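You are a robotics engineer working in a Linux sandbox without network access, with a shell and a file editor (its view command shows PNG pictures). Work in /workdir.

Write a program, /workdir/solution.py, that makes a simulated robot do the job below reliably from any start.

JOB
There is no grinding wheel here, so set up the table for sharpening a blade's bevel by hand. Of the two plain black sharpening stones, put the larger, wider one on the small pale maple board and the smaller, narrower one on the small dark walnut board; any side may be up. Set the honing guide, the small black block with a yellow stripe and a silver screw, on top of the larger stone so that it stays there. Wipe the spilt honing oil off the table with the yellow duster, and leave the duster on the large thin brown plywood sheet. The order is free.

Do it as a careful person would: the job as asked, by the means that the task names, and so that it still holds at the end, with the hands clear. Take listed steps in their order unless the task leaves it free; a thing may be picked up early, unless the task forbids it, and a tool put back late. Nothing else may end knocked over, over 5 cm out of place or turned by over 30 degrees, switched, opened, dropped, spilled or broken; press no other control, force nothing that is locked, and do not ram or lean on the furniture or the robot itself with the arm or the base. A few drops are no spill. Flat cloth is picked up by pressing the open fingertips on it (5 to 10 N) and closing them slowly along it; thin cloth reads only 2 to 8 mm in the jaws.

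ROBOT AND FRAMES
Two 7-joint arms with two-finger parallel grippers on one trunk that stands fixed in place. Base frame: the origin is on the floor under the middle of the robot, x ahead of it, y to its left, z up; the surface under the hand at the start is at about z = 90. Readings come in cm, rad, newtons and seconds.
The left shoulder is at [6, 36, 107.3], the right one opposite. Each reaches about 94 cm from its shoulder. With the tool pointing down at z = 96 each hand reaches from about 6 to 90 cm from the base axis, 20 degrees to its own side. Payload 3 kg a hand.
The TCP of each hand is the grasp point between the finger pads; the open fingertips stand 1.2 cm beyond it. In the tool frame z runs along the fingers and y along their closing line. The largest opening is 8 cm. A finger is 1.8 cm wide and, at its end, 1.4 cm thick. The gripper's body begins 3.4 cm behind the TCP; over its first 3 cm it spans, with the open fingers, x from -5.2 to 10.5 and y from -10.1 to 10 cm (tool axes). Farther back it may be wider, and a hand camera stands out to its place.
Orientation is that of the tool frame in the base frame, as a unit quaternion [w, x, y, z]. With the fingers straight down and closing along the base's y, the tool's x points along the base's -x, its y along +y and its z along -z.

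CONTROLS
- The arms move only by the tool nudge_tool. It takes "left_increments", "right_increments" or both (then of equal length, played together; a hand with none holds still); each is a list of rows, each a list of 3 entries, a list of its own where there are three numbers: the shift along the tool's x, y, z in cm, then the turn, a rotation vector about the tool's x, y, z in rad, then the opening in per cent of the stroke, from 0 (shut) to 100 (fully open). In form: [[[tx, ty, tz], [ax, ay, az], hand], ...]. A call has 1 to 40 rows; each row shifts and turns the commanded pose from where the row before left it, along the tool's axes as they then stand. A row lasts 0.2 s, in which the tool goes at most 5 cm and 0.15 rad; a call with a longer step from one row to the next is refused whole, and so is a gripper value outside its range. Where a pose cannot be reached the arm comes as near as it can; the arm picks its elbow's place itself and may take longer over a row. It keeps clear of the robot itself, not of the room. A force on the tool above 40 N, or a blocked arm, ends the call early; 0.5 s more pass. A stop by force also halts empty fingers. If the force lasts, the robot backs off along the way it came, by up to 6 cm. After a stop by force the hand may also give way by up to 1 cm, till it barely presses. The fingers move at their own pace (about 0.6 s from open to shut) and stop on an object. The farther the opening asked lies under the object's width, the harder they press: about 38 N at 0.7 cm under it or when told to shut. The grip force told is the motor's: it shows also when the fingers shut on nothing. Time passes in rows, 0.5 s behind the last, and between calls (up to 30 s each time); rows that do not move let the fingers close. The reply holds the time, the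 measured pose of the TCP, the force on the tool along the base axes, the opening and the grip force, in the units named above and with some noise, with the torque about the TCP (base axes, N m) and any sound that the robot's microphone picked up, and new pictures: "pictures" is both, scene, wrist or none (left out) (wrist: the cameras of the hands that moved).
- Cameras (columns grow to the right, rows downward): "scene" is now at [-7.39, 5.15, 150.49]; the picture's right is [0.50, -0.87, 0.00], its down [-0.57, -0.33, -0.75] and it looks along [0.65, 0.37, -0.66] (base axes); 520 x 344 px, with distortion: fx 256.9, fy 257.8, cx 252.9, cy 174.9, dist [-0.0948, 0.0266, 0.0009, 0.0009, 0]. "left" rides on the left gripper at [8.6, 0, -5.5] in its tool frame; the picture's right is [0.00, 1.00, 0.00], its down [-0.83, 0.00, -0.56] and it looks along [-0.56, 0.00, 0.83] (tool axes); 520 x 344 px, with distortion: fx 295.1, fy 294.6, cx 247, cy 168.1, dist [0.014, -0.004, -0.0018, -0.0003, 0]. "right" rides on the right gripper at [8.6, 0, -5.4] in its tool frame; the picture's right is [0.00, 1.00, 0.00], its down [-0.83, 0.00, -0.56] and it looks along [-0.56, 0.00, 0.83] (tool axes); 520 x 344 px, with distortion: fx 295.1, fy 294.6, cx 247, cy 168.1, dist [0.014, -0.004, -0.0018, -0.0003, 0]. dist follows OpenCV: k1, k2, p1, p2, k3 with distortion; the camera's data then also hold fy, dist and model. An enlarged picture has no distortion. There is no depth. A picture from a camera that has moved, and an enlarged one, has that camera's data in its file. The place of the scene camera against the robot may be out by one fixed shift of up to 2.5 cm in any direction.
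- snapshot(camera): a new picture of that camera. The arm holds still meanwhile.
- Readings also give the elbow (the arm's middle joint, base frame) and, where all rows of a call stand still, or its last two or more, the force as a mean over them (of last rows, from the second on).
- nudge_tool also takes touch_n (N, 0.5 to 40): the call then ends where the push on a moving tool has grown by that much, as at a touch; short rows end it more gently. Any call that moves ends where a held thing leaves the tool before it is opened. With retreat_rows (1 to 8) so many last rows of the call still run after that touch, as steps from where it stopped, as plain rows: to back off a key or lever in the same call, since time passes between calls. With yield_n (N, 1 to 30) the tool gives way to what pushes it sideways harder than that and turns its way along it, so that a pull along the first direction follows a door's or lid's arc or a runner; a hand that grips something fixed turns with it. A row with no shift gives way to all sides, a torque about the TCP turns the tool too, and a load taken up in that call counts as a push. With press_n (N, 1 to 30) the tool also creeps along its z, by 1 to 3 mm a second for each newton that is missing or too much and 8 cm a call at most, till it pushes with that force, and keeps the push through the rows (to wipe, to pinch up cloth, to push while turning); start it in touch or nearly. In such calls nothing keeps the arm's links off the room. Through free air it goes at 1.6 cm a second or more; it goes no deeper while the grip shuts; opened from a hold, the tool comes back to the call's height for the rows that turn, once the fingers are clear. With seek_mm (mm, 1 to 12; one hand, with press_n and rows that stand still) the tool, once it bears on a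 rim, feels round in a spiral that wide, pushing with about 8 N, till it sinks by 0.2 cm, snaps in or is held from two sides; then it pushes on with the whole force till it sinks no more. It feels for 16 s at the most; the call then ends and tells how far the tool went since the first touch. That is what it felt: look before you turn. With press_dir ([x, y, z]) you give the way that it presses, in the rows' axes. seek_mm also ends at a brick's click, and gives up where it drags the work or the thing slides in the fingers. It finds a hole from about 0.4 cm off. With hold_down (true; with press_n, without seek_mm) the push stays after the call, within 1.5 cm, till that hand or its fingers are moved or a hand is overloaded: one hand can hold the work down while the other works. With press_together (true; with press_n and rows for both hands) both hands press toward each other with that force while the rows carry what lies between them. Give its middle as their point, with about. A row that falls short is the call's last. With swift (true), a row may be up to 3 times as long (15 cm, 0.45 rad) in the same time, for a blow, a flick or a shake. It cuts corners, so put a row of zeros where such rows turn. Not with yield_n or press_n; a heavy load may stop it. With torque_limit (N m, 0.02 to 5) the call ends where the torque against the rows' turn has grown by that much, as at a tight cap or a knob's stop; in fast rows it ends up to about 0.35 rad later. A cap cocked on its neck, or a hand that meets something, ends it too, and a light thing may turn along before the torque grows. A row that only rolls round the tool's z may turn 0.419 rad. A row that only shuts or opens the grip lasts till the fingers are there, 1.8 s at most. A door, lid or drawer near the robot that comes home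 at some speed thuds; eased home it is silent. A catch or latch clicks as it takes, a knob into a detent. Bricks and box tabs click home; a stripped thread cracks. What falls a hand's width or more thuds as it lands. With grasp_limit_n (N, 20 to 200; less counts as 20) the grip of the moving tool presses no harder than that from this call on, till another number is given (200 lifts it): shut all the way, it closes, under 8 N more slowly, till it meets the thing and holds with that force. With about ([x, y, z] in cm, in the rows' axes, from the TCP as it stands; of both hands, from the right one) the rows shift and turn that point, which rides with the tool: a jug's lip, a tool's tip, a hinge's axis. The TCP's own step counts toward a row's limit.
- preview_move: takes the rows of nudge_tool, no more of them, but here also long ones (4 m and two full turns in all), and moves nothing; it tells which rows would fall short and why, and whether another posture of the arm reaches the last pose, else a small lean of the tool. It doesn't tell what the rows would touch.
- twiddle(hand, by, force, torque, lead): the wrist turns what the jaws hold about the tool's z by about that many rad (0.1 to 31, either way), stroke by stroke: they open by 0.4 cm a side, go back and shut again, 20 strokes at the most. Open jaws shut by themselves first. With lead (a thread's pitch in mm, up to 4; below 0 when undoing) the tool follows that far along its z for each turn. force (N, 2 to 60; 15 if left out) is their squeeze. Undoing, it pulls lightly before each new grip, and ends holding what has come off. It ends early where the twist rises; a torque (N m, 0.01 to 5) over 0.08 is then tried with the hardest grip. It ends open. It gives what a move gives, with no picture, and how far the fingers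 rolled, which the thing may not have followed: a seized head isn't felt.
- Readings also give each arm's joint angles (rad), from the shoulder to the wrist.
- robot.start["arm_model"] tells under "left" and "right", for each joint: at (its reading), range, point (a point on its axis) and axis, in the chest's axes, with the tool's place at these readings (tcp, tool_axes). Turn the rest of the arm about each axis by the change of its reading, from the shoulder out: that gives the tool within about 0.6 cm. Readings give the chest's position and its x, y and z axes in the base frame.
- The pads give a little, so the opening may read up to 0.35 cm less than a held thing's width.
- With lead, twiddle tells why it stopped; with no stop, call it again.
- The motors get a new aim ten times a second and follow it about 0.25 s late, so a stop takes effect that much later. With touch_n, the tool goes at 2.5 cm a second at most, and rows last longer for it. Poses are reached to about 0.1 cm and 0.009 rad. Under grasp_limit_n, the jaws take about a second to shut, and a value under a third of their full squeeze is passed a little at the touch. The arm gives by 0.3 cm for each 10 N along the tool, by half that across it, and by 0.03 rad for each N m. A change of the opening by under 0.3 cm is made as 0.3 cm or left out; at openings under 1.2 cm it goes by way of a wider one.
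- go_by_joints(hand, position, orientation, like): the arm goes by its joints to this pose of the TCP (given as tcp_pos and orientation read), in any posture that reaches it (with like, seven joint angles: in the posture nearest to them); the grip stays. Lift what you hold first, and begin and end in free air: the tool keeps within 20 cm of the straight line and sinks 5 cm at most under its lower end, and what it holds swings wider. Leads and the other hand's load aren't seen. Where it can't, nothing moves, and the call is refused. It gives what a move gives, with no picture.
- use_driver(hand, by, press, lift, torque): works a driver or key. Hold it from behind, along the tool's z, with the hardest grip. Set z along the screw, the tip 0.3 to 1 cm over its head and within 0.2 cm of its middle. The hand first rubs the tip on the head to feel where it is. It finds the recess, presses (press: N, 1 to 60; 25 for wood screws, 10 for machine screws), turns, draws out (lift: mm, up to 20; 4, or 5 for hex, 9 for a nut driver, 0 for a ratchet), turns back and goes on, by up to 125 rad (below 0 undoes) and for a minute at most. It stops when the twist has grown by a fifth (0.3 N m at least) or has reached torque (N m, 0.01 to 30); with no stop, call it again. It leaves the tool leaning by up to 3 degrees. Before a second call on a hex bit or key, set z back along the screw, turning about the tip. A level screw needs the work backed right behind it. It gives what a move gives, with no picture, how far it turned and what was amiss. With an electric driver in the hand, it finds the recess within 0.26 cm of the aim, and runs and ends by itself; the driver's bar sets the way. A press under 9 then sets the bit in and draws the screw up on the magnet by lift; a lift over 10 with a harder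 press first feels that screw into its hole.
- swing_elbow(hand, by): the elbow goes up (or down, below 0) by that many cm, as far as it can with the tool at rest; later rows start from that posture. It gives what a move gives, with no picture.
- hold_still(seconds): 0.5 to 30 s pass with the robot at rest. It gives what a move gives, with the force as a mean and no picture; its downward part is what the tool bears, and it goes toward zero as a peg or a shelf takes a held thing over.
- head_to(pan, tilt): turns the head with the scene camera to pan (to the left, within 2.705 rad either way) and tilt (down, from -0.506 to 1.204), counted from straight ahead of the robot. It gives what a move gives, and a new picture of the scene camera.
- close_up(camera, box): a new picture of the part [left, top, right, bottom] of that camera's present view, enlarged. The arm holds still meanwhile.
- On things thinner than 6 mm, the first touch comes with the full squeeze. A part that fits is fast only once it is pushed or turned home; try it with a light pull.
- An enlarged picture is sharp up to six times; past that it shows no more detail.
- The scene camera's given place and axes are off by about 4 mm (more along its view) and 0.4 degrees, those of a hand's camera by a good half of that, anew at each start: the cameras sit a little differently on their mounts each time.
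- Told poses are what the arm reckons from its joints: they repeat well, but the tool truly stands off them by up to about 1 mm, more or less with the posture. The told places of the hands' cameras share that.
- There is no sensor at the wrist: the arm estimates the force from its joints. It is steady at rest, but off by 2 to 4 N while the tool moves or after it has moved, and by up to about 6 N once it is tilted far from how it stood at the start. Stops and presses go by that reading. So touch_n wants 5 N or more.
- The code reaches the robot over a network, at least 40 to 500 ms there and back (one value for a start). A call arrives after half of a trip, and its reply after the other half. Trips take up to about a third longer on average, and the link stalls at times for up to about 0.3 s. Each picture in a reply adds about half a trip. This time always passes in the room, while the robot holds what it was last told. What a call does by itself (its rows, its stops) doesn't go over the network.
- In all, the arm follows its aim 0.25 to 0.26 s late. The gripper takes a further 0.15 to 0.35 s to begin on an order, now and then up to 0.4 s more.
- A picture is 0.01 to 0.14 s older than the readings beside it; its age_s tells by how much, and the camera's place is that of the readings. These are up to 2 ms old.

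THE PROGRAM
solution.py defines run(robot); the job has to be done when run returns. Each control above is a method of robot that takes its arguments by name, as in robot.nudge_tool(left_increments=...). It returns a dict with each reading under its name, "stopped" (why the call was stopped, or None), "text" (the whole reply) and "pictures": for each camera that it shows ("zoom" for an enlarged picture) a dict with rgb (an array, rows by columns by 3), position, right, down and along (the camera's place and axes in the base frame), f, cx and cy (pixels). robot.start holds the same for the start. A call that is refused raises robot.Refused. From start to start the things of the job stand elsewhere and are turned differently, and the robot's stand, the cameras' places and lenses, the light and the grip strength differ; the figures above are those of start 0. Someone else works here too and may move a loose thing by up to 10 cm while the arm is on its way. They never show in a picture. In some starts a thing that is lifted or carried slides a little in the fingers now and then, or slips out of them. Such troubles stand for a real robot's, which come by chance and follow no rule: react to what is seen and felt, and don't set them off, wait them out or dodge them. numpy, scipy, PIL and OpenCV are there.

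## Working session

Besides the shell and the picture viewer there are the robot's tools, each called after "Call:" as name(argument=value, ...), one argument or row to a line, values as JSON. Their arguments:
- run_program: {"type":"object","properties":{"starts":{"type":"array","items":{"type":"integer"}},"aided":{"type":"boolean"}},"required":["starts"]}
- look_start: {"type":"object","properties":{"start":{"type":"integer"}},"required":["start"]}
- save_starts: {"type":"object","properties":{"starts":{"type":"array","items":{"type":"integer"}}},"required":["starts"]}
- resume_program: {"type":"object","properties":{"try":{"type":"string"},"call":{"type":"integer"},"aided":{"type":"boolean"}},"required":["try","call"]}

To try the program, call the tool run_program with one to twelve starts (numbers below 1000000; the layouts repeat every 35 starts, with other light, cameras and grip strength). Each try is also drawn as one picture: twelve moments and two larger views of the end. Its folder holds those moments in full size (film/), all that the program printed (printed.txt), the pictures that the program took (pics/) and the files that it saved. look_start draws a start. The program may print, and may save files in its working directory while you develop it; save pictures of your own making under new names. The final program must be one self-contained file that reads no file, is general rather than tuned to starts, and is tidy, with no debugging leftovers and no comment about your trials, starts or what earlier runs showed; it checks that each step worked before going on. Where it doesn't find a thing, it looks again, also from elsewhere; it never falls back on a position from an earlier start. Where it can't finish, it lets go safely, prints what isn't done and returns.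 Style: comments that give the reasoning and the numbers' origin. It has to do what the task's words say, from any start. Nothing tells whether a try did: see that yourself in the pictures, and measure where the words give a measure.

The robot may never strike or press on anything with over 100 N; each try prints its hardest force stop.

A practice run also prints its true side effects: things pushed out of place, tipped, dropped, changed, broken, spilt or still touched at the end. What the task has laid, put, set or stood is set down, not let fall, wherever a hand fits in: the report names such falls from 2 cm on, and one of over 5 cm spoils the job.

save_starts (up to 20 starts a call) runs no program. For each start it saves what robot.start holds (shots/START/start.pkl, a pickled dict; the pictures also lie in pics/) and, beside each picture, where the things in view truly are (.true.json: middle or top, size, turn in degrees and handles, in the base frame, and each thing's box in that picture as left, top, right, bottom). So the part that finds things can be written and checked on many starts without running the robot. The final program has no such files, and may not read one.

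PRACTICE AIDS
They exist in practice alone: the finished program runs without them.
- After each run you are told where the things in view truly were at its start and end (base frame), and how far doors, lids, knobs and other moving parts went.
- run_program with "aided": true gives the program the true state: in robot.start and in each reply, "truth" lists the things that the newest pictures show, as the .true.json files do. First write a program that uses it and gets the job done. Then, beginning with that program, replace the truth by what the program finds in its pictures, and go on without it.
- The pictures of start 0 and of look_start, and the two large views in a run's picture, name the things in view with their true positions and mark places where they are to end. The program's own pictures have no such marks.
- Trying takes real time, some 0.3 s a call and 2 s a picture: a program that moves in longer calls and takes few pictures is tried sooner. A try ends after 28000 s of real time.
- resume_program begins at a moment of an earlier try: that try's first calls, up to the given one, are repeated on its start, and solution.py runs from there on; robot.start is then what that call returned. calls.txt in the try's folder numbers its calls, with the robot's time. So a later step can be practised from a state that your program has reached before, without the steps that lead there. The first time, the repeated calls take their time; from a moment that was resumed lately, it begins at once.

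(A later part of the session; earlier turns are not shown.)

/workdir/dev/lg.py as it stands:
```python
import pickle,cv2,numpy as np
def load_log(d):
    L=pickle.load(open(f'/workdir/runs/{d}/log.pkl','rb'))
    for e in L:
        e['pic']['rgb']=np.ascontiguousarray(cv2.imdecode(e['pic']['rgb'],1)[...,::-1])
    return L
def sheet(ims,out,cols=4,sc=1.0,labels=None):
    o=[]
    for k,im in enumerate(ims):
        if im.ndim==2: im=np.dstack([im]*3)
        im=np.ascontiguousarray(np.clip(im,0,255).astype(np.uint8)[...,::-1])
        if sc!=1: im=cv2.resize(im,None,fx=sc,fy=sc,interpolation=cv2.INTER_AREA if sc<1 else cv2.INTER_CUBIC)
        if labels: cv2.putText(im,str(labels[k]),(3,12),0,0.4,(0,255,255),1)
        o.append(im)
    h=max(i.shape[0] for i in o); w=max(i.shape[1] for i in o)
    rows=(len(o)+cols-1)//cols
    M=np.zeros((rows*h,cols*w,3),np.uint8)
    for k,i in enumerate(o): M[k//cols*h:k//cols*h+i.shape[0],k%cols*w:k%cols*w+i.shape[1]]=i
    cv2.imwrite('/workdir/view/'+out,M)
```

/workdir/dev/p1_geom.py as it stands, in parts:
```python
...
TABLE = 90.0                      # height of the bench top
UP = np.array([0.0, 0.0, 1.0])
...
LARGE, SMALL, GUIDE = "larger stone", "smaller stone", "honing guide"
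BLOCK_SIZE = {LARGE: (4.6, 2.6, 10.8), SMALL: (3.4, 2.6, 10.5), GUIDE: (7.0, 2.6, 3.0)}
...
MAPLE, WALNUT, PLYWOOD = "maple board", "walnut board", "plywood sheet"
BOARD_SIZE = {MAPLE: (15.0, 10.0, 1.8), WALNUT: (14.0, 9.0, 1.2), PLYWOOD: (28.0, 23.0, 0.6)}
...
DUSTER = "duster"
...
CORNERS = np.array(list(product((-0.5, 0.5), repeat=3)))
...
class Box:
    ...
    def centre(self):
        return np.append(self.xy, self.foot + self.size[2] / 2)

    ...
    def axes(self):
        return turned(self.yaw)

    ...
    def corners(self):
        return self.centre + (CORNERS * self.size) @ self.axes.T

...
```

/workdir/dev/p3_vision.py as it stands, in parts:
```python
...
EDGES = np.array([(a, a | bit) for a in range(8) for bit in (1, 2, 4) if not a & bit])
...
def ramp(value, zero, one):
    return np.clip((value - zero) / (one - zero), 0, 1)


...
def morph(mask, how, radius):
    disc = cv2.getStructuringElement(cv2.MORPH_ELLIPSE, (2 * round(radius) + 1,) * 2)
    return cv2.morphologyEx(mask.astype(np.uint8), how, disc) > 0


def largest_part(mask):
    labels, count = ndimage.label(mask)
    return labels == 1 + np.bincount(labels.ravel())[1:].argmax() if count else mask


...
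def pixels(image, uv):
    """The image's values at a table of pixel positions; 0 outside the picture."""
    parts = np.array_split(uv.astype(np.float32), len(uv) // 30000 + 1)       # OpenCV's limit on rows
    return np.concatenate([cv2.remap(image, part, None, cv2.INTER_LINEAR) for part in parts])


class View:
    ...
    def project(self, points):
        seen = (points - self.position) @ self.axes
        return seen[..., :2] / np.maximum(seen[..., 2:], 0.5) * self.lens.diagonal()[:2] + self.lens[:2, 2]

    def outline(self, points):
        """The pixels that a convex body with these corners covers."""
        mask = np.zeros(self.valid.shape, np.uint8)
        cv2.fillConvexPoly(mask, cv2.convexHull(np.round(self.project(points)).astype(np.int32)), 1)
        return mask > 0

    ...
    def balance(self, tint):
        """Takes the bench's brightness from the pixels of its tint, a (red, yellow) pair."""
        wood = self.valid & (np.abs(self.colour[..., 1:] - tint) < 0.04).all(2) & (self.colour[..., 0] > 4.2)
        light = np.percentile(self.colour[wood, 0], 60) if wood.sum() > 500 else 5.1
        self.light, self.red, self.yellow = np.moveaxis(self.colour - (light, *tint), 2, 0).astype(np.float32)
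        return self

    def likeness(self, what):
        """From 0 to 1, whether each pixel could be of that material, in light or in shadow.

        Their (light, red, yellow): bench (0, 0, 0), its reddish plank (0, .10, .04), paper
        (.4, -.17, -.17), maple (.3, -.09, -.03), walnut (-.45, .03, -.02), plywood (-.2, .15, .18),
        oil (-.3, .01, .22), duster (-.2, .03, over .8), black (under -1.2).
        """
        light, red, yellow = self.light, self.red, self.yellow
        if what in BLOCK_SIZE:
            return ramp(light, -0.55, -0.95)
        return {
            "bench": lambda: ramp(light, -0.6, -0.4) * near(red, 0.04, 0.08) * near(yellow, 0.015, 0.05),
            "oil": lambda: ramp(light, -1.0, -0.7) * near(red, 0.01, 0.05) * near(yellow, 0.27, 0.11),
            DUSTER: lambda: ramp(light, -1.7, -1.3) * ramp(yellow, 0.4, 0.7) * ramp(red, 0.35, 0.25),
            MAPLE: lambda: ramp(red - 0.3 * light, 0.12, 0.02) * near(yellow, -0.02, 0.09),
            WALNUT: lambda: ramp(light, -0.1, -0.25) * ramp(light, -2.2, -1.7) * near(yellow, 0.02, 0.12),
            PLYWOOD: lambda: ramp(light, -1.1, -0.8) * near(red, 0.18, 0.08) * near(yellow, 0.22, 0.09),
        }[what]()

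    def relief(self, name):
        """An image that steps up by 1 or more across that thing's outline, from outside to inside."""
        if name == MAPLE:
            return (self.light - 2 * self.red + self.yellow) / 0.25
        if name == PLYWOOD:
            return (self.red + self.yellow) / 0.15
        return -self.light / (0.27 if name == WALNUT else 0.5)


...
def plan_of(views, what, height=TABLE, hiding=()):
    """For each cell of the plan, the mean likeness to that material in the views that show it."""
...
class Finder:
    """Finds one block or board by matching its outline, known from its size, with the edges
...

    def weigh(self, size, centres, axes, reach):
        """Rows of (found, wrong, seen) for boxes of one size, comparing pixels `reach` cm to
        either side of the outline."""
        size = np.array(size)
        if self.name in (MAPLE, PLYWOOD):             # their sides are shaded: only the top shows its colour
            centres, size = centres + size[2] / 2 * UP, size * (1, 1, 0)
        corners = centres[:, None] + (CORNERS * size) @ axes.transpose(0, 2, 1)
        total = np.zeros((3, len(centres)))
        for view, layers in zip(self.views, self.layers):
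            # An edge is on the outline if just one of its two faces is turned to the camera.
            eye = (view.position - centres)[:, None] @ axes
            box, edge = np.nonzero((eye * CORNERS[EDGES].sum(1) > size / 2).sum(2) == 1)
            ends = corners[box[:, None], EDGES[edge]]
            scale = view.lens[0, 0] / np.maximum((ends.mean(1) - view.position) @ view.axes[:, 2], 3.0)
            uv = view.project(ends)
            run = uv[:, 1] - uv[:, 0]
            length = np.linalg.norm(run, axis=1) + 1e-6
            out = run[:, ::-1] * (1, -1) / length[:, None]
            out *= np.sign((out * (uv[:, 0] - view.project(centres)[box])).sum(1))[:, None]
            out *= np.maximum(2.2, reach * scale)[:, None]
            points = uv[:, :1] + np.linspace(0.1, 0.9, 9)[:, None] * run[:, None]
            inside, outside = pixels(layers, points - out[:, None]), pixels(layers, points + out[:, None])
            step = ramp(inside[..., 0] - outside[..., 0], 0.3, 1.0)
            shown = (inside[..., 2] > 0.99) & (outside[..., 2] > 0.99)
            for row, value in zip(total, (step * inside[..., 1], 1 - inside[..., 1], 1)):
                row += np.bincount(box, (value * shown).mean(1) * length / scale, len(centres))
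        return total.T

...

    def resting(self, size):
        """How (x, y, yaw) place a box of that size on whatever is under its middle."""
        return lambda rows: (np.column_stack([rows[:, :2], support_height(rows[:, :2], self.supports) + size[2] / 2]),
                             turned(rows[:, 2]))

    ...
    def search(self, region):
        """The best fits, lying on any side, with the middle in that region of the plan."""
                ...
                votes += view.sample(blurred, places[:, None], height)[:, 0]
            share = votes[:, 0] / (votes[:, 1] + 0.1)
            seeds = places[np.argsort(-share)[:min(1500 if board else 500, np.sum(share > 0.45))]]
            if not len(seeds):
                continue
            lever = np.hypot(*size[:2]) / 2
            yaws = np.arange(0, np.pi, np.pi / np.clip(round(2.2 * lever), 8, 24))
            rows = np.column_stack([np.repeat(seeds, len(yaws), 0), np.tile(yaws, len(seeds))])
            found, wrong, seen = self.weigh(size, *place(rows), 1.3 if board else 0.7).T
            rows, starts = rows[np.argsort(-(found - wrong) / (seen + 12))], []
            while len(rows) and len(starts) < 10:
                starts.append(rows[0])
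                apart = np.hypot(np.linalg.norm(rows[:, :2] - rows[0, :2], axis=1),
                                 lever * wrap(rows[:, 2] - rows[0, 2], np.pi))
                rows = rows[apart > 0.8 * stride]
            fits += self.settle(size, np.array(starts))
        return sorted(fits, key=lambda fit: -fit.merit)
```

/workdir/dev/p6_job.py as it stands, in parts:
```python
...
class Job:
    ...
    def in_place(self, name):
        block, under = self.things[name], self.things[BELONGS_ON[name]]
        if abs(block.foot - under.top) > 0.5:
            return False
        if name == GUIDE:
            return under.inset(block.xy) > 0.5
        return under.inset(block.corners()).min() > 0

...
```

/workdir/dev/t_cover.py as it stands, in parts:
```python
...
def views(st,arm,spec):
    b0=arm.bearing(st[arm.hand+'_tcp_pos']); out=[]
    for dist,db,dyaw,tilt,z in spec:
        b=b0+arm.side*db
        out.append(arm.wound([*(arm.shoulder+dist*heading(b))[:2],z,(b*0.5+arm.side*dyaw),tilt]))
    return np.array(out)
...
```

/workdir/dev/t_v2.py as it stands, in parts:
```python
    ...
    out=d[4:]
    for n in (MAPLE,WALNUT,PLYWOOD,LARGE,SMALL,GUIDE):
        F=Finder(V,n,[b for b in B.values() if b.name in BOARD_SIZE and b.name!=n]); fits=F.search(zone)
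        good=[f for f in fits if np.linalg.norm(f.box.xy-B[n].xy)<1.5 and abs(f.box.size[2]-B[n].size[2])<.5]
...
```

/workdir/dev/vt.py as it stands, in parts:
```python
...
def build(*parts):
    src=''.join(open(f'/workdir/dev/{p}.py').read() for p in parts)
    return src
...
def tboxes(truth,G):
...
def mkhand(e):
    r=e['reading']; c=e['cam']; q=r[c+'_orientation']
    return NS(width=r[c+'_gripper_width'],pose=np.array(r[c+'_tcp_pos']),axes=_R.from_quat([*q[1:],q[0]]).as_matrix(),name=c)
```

View /workdir/view/z0.png

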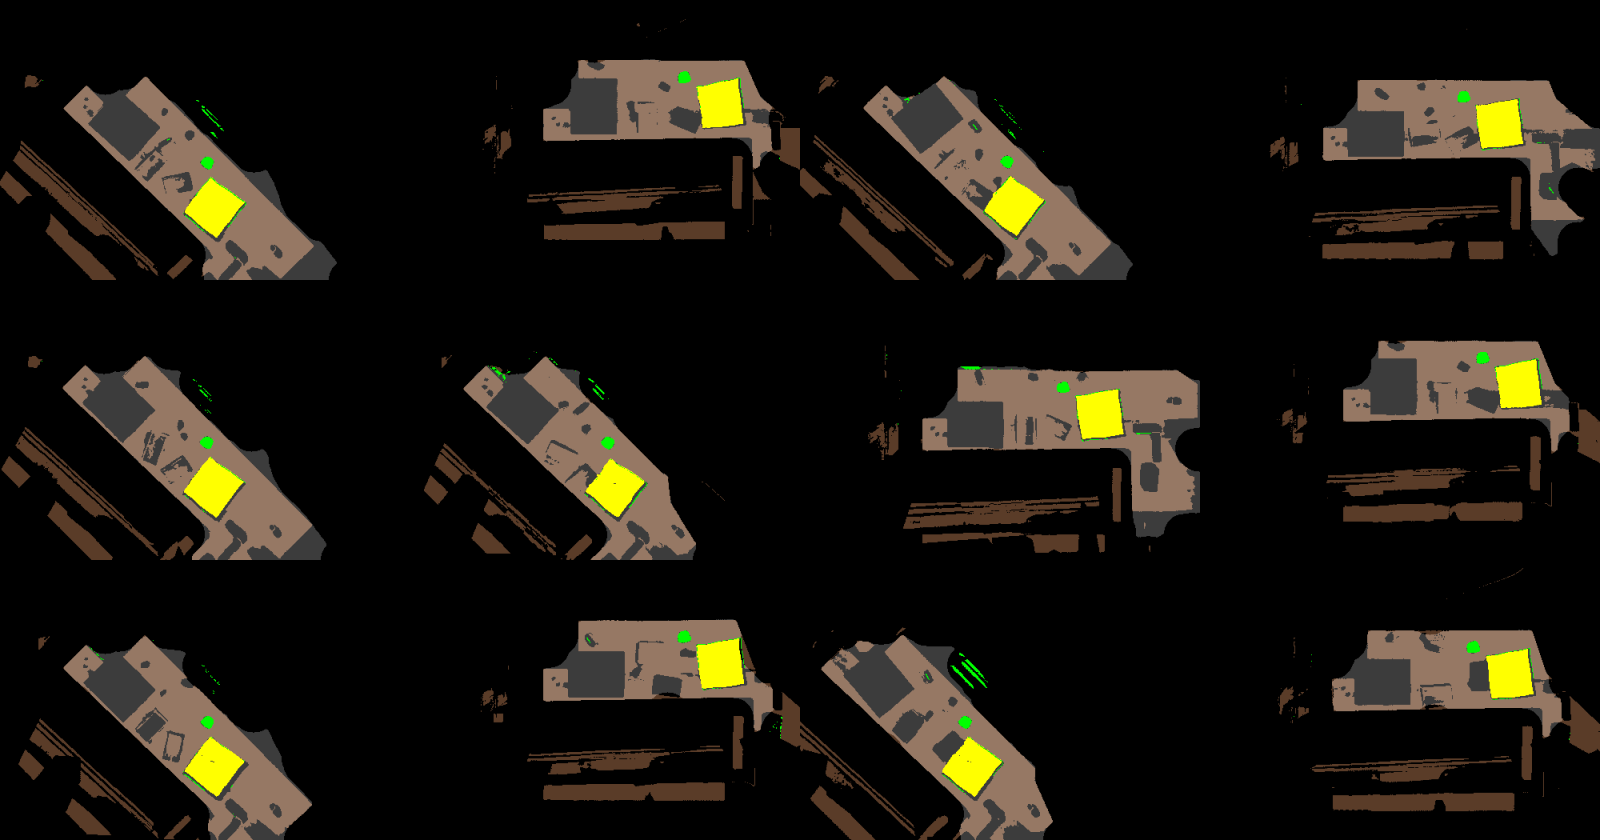

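```bash
cd /workdir; python3 - <<'EOF'
s=open('/workdir/dev/p3_vision.py').read()
a=s.index('    def weigh(self, size'); b=s.index('    def resting(self')
s=s[:a]+'''    def weigh(self, k, size, centres, axes, reach):
        """Rows of (found, wrong, seen) in view k for boxes of one size, comparing the pixels
        `reach` cm to either side of the outline."""
        view, layers, size = self.views[k], self.layers[k], np.array(size)
        if self.name in BLOCK_SIZE:                   # rounded edges make them look a little smaller
            size = size - 0.15
        elif self.name != WALNUT:                     # the sides are shaded: only the top shows its colour
            centres, size = centres + size[2] / 2 * UP, size * (1, 1, 0)
        # An edge is on the outline if just one of its two faces is turned to the camera.
        eye = (view.position - centres)[:, None] @ axes
        box, edge = np.nonzero((eye * CORNERS[EDGES].sum(1) > size / 2).sum(2) == 1)
        ends = (centres[:, None] + (CORNERS * size) @ axes.transpose(0, 2, 1))[box[:, None], EDGES[edge]]
        scale = view.lens[0, 0] / np.maximum((ends.mean(1) - view.position) @ view.axes[:, 2], 3.0)
        uv = view.project(ends)
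        run = uv[:, 1] - uv[:, 0]
        length = np.linalg.norm(run, axis=1) + 1e-6
        out = run[:, ::-1] * (1, -1) / length[:, None]
        out *= (np.sign((out * (uv[:, 0] - view.project(centres)[box])).sum(1)) * np.maximum(2.0, reach * scale))[:, None]
        points = uv[:, :1] + np.linspace(0.1, 0.9, 9)[:, None] * run[:, None]
        inside, outside = pixels(layers, points - out[:, None]), pixels(layers, points + out[:, None])
        step = ramp(inside[..., 0] - outside[..., 0], 0.3, 1.0)
        shown = (inside[..., 2] > 0.99) & (outside[..., 2] > 0.99)
        return np.column_stack([np.bincount(box, (value * shown).mean(1) * length / scale, len(centres))
                                for value in (step * inside[..., 1], 1 - inside[..., 1], 1)])

    def weigh_all(self, size, centres, axes, reach, play=0.0):
        """The same over all views, each of which may be off sideways by `play` cm."""
        total, count = 0, len(centres)
        shifts = play * np.array(list(product((0, -1, 1, -0.5, 0.5), repeat=2)) if play else [(0, 0)])
        for k, view in enumerate(self.views):
            moved = (centres[:, None] + shifts @ view.axes[:, :2].T).reshape(-1, 3)
            weights = self.weigh(k, size, moved, np.repeat(axes, len(shifts), 0), reach).reshape(count, -1, 3)
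            total = total + weights[np.arange(count), (weights[..., 0] - weights[..., 1]).argmax(1)]
        return total

    def climb(self, size, place, guesses, reaches, lever):
        """Improves each guess, three numbers that `place` turns into centre and axes, from coarse
        to fine; the third is an angle with that lever. Gives the guesses and their weights."""
        moves = np.array(list(product((0, -1, 1), repeat=3))) * (1, 1, 1 / lever)
        for reach, stride in product(reaches, (0.8, 0.5, 0.3)):
            tries = (guesses[:, None] + moves * stride * reach).reshape(-1, 3)
            weights = sum(self.weigh_all(size, *place(tries), share * reach) for share in (1.0, 0.5))
            best = (weights[:, 0] - weights[:, 1]).reshape(len(guesses), -1).argmax(1)
            guesses = tries.reshape(len(guesses), -1, 3)[np.arange(len(guesses)), best]
        # The cameras' told places are off by about 0.3 cm, so several views disagree by as much.
        play = 0.4 if len(self.views) > 1 else 0.0
        return guesses, self.weigh_all(size, *place(guesses), 0.5 if self.name in BOARD_SIZE else 0.3, play)

'''+s[b:]
s=s.replace("found, wrong, seen = self.weigh(size, *place(rows)","found, wrong, seen = self.weigh_all(size, *place(rows)")
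s=s.replace('''        if what in BLOCK_SIZE:
            return ramp(light, -0.55, -0.95)
''','''        if what == GUIDE:                             # its narrow stripes count as black
            light = ndimage.grey_opening(light, 7)
        if what in BLOCK_SIZE:
            return ramp(light, -0.55, -0.95)
''')
s=s.replace('''        return -self.light / (0.27 if name == WALNUT else 0.5)''','''        if name == GUIDE:
            return -ndimage.grey_opening(self.light, 7) / 0.5
        return -self.light / (0.27 if name == WALNUT else 0.5)''')
open('/workdir/dev/p3_vision.py','w').write(s)
s=open('/workdir/dev/t_v2.py').read()
s=s.replace("for n in (MAPLE,WALNUT,PLYWOOD,LARGE,SMALL,GUIDE):","for n in (LARGE,SMALL,GUIDE):").replace("if b.name in BOARD_SIZE and b.name!=n]","if (b.name in BOARD_SIZE or n==GUIDE) and b.name!=n]")
open('/workdir/dev/t_v2.py','w').write(s)
EOF
cat > dev/par.sh <<'EOF'
cd /workdir/dev; export OMP_NUM_THREADS=1 OPENBLAS_NUM_THREADS=1; python3 "$@" 0 2 > /tmp/a.txt 2>&1 & cd /workdir/dev; python3 "$@" 1 2 > /tmp/b.txt 2>&1; wait; cat /tmp/a.txt /tmp/b.txt
EOF
sh dev/par.sh t_v2.py
```

```text
start2 |la 0.93 e0.1 a1 x0.52sm |sm 0.88 e0.2 a3 x0.88la |ho 0.64 e0.2 a1 x0.49 4s
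start4 |la 0.73 e0.0 a1 x0.51 |sm 0.87 e0.2 a11 x0.58la |ho 0.69 e0.2 a0 x0.48 3s
start6 |la 0.88 e0.1 a6 x0.61sm |sm 0.94 e0.2 a1 x0.85la |ho 0.61 e0.1 a0 x0.31 3s
start8 |la 0.92 e0.5 a6 x0.68 |sm 0.86 e0.2 a9 x0.88la |ho 0.67 e0.3 a2 x0.56 4s
start10 |la 0.92 e0.1 a4 x0.45sm |sm 0.95 e0.3 a1 x0.77la |ho 0.90 e0.3 a1 x0.53 4s
start14 |la 0.91 e0.2 a3 x0.35sm |sm 0.95 e0.3 a6 x0.81la |ho 0.78 e0.3 a1 x0.43ho 3s
start35 |la 0.94 e0.2 a0 x0.52la |sm 0.80 e0.4 a3 x0.89la |ho 0.74 e0.6 a1 x0.44 4s
start39 |la 0.73 e0.7 a1 x0.71 |sm 0.93 e0.2 a4 x0.78 |ho 0.71 e0.2 a0 x0.61 3s
start44 |la 0.92 e0.3 a0 x0.56 |sm 0.94 e0.2 a4 x0.83la |ho 0.76 e0.2 a1 x0.49 4s
start47 |la 0.94 e0.2 a4 x0.45sm |sm 0.76 e0.2 a5 x0.82la |ho 0.61 e0.1 a3 x0.52 3s
start51 |la 0.93 e0.2 a2 x0.39 |sm 0.93 e0.1 a4 x0.84la |ho 0.72 e0.4 a1 x0.39 4s
start53 |la 0.86 e0.4 a2 x0.48 |sm 0.91 e0.5 a4 x0.79la |ho 0.89 e0.5 a0 x0.63ho 3s
start3 |la 0.94 e0.3 a2 x0.35sm |sm 0.92 e0.2 a4 x0.77la |ho 0.75 e0.3 a1 x0.44 4s
start5 |la 0.94 e0.1 a1 x0.40sm |sm 0.85 e0.3 a3 x0.85la |ho 0.82 e0.2 a0 x0.46 3s
start7 |la 0.95 e0.4 a1 x0.33sm |sm 0.93 e0.3 a1 x0.78la |ho 0.81 e0.3 a0 x0.46 4s
start9 |la 0.94 e0.1 a0 x0.38la |sm 0.92 e0.1 a4 x0.87la |ho 0.76 e0.4 a0 x0.41 4s
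start11 |la 0.74 e0.1 a10 x0.46sm |sm 0.94 e0.1 a4 x0.69la |ho 0.53 e0.4 a1 x0.36 3s
start15 |la 0.83 e0.1 a6 x0.43 |sm 0.89 e0.2 a0 x0.70la |ho 0.52 e0.2 a1 x0.55 4s
start36 |la 0.94 e0.2 a1 x0.47sm |sm 0.94 e0.2 a10 x0.88la |ho 0.59 e0.1 a1 x0.40 3s
start42 |la 0.91 e0.2 a5 x0.35sm |sm 0.93 e0.2 a1 x0.80la |ho 0.79 e0.1 a0 x0.45 3s
start45 |la 0.91 e0.2 a3 x0.39sm |sm 0.93 e0.3 a6 x0.80la |ho 0.87 e0.3 a1 x0.54 4s
start48 |la 0.91 e0.2 a1 x0.41sm |sm 0.91 e0.4 a7 x0.84la |ho 0.71 e0.3 a88 x0.39 4s
start52 |la 0.94 e0.2 a1 x0.41sm |sm 0.94 e0.2 a2 x0.82la |ho 0.60 e0.3 a0 x0.49 4s
start54 |la 0.66 e0.2 a3 x0.52 |sm 0.78 e0.2 a2 x0.68la |ho 0.49 e0.1 a2 x0.42 4s
```

```bash
cd /workdir; cat >> dev/vt.py <<'EOF'
def crop(e,v,boxes,S=4,half=130,cols=((0,255,0),(255,0,0),(0,128,255)),G=None):
    im=cv2.undistort(e['pic']['rgb'],v.lens,np.array(e['pic']['dist'])); c=v.project(boxes[0].centre)
    im=im.copy(); im[~v.valid]//=2
    M=np.array([[S,0,half-S*c[0]],[0,S,half-S*c[1]]]); im=cv2.warpAffine(im,M,(2*half,2*half),flags=cv2.INTER_CUBIC)
    im=(255*(im/255.)**.7).astype(np.uint8)
    for b,col in zip(boxes,cols):
        uv=np.clip((v.project(b.corners())-c)*S+half,-5000,5000)
        cv2.polylines(im,[cv2.convexHull(uv.astype(np.int32))],True,col,1)
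    return im
def balanced(E,G):
    V=[G['View'](e['pic'],mkhand(e)) for e in E]; T={}
    for c in ('left','right'):
        vs=[v for v,e in zip(V,E) if e['cam']==c]
        if vs: T[c]=G['bench_tint'](vs)
        for v in vs: v.balance(T[c])
    return V,T
EOF
cat > dev/t_v3.py <<'EOF'
from vt import *
exec(build('p1_geom','p2_arm','p3_vision'))
ims=[];lab=[]
for d,n,want in (('006_start39',LARGE,0),('006_start39',LARGE,1),('005_start8',LARGE,0),('006_start39',GUIDE,0),('006_start54',GUIDE,1),('005_start15',GUIDE,1),('005_start15',GUIDE,0),('005_start11',GUIDE,1),('006_start36',GUIDE,1)):
    L=load_log(d); B=tboxes(L[0]['truth'],globals()); E=L[3:9]; V,_=balanced(E,globals())
    bench=plan_of(V,'bench')>0.5; cloth=plan_of(V,DUSTER,TABLE+1)>0.5
    zone=morph(largest_part(morph(bench|cloth|(plan_of(V,PLYWOOD)>.5),cv2.MORPH_OPEN,3)),cv2.MORPH_CLOSE,25)
    F=Finder(V,n,[b for b in B.values() if (b.name in BOARD_SIZE or n==GUIDE) and b.name!=n]); fits=F.search(zone)
    f=[f for f in fits if (np.linalg.norm(f.box.xy-B[n].xy)<1.5)==want][0]; print(d,n,want,f)
    for k,(e,v) in enumerate(zip(E,V)):
        w=F.weigh(k,f.box.size,f.box.centre[None],f.box.axes[None],.3)[0]
        ims.append(crop(e,v,[f.box],2.5,100)); lab.append(f'{d[9:]} {want} {w.round(0)}')
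sheet(ims,'a.png',12,0.8,lab)
EOF
cd dev; python3 t_v3.py | cut -c1-230
```

```text
006_start39 larger stone 0 Fit(box=Box(name='larger stone', size=(2.6, 10.8, 4.6), xy=array([38.2175,  2.85  ]), yaw=np.float64(1.5707963267948966), foot=np.float64(90.0)), found=np.float64(71.02973468521935), wrong=np.float64(2.5
006_start39 larger stone 1 Fit(box=Box(name='larger stone', size=(4.6, 2.6, 10.8), xy=array([33.6535, 50.7465]), yaw=np.float64(1.0469450609150739), foot=np.float64(90.0)), found=np.float64(16.561897682252805), wrong=np.float64(0.
005_start8 larger stone 0 Fit(box=Box(name='larger stone', size=(10.8, 4.6, 2.6), xy=array([82.338, 97.36 ]), yaw=np.float64(0.5126959056478836), foot=np.float64(90.0)), found=np.float64(12.484355006199102), wrong=np.float64(0.003
006_start39 honing guide 0 Fit(box=Box(name='honing guide', size=(7.0, 2.6, 3.0), xy=array([39.9205,  3.0965]), yaw=np.float64(-0.010393785265474891), foot=np.float64(90.0)), found=np.float64(48.97745743105496), wrong=np.float64(0
006_start54 honing guide 1 Fit(box=Box(name='honing guide', size=(7.0, 2.6, 3.0), xy=array([ 58.5865, -15.3365]), yaw=np.float64(1.8697528812926443), foot=np.float64(90.0)), found=np.float64(74.47099760959597), wrong=np.float64(23
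005_start15 honing guide 1 Fit(box=Box(name='honing guide', size=(7.0, 2.6, 3.0), xy=array([58.849,  3.41 ]), yaw=np.float64(2.9213798219408655), foot=np.float64(90.0)), found=np.float64(87.33008984150506), wrong=np.float64(23.625
005_start15 honing guide 0 Fit(box=Box(name='honing guide', size=(3.0, 7.0, 2.6), xy=array([ 32.514 , -18.0235]), yaw=np.float64(2.548519955347133), foot=np.float64(90.0)), found=np.float64(20.371349527049986), wrong=np.float64(0.
005_start11 honing guide 1 Fit(box=Box(name='honing guide', size=(7.0, 2.6, 3.0), xy=array([ 38.366 , -11.6025]), yaw=np.float64(-0.40403029223620873), foot=np.float64(90.0)), found=np.float64(48.209268784098384), wrong=np.float64
006_start36 honing guide 1 Fit(box=Box(name='honing guide', size=(7.0, 2.6, 3.0), xy=array([54.115 ,  2.9335]), yaw=np.float64(0.5622909486591241), foot=np.float64(90.0)), found=np.float64(97.8647377742681), wrong=np.float64(22.60
```

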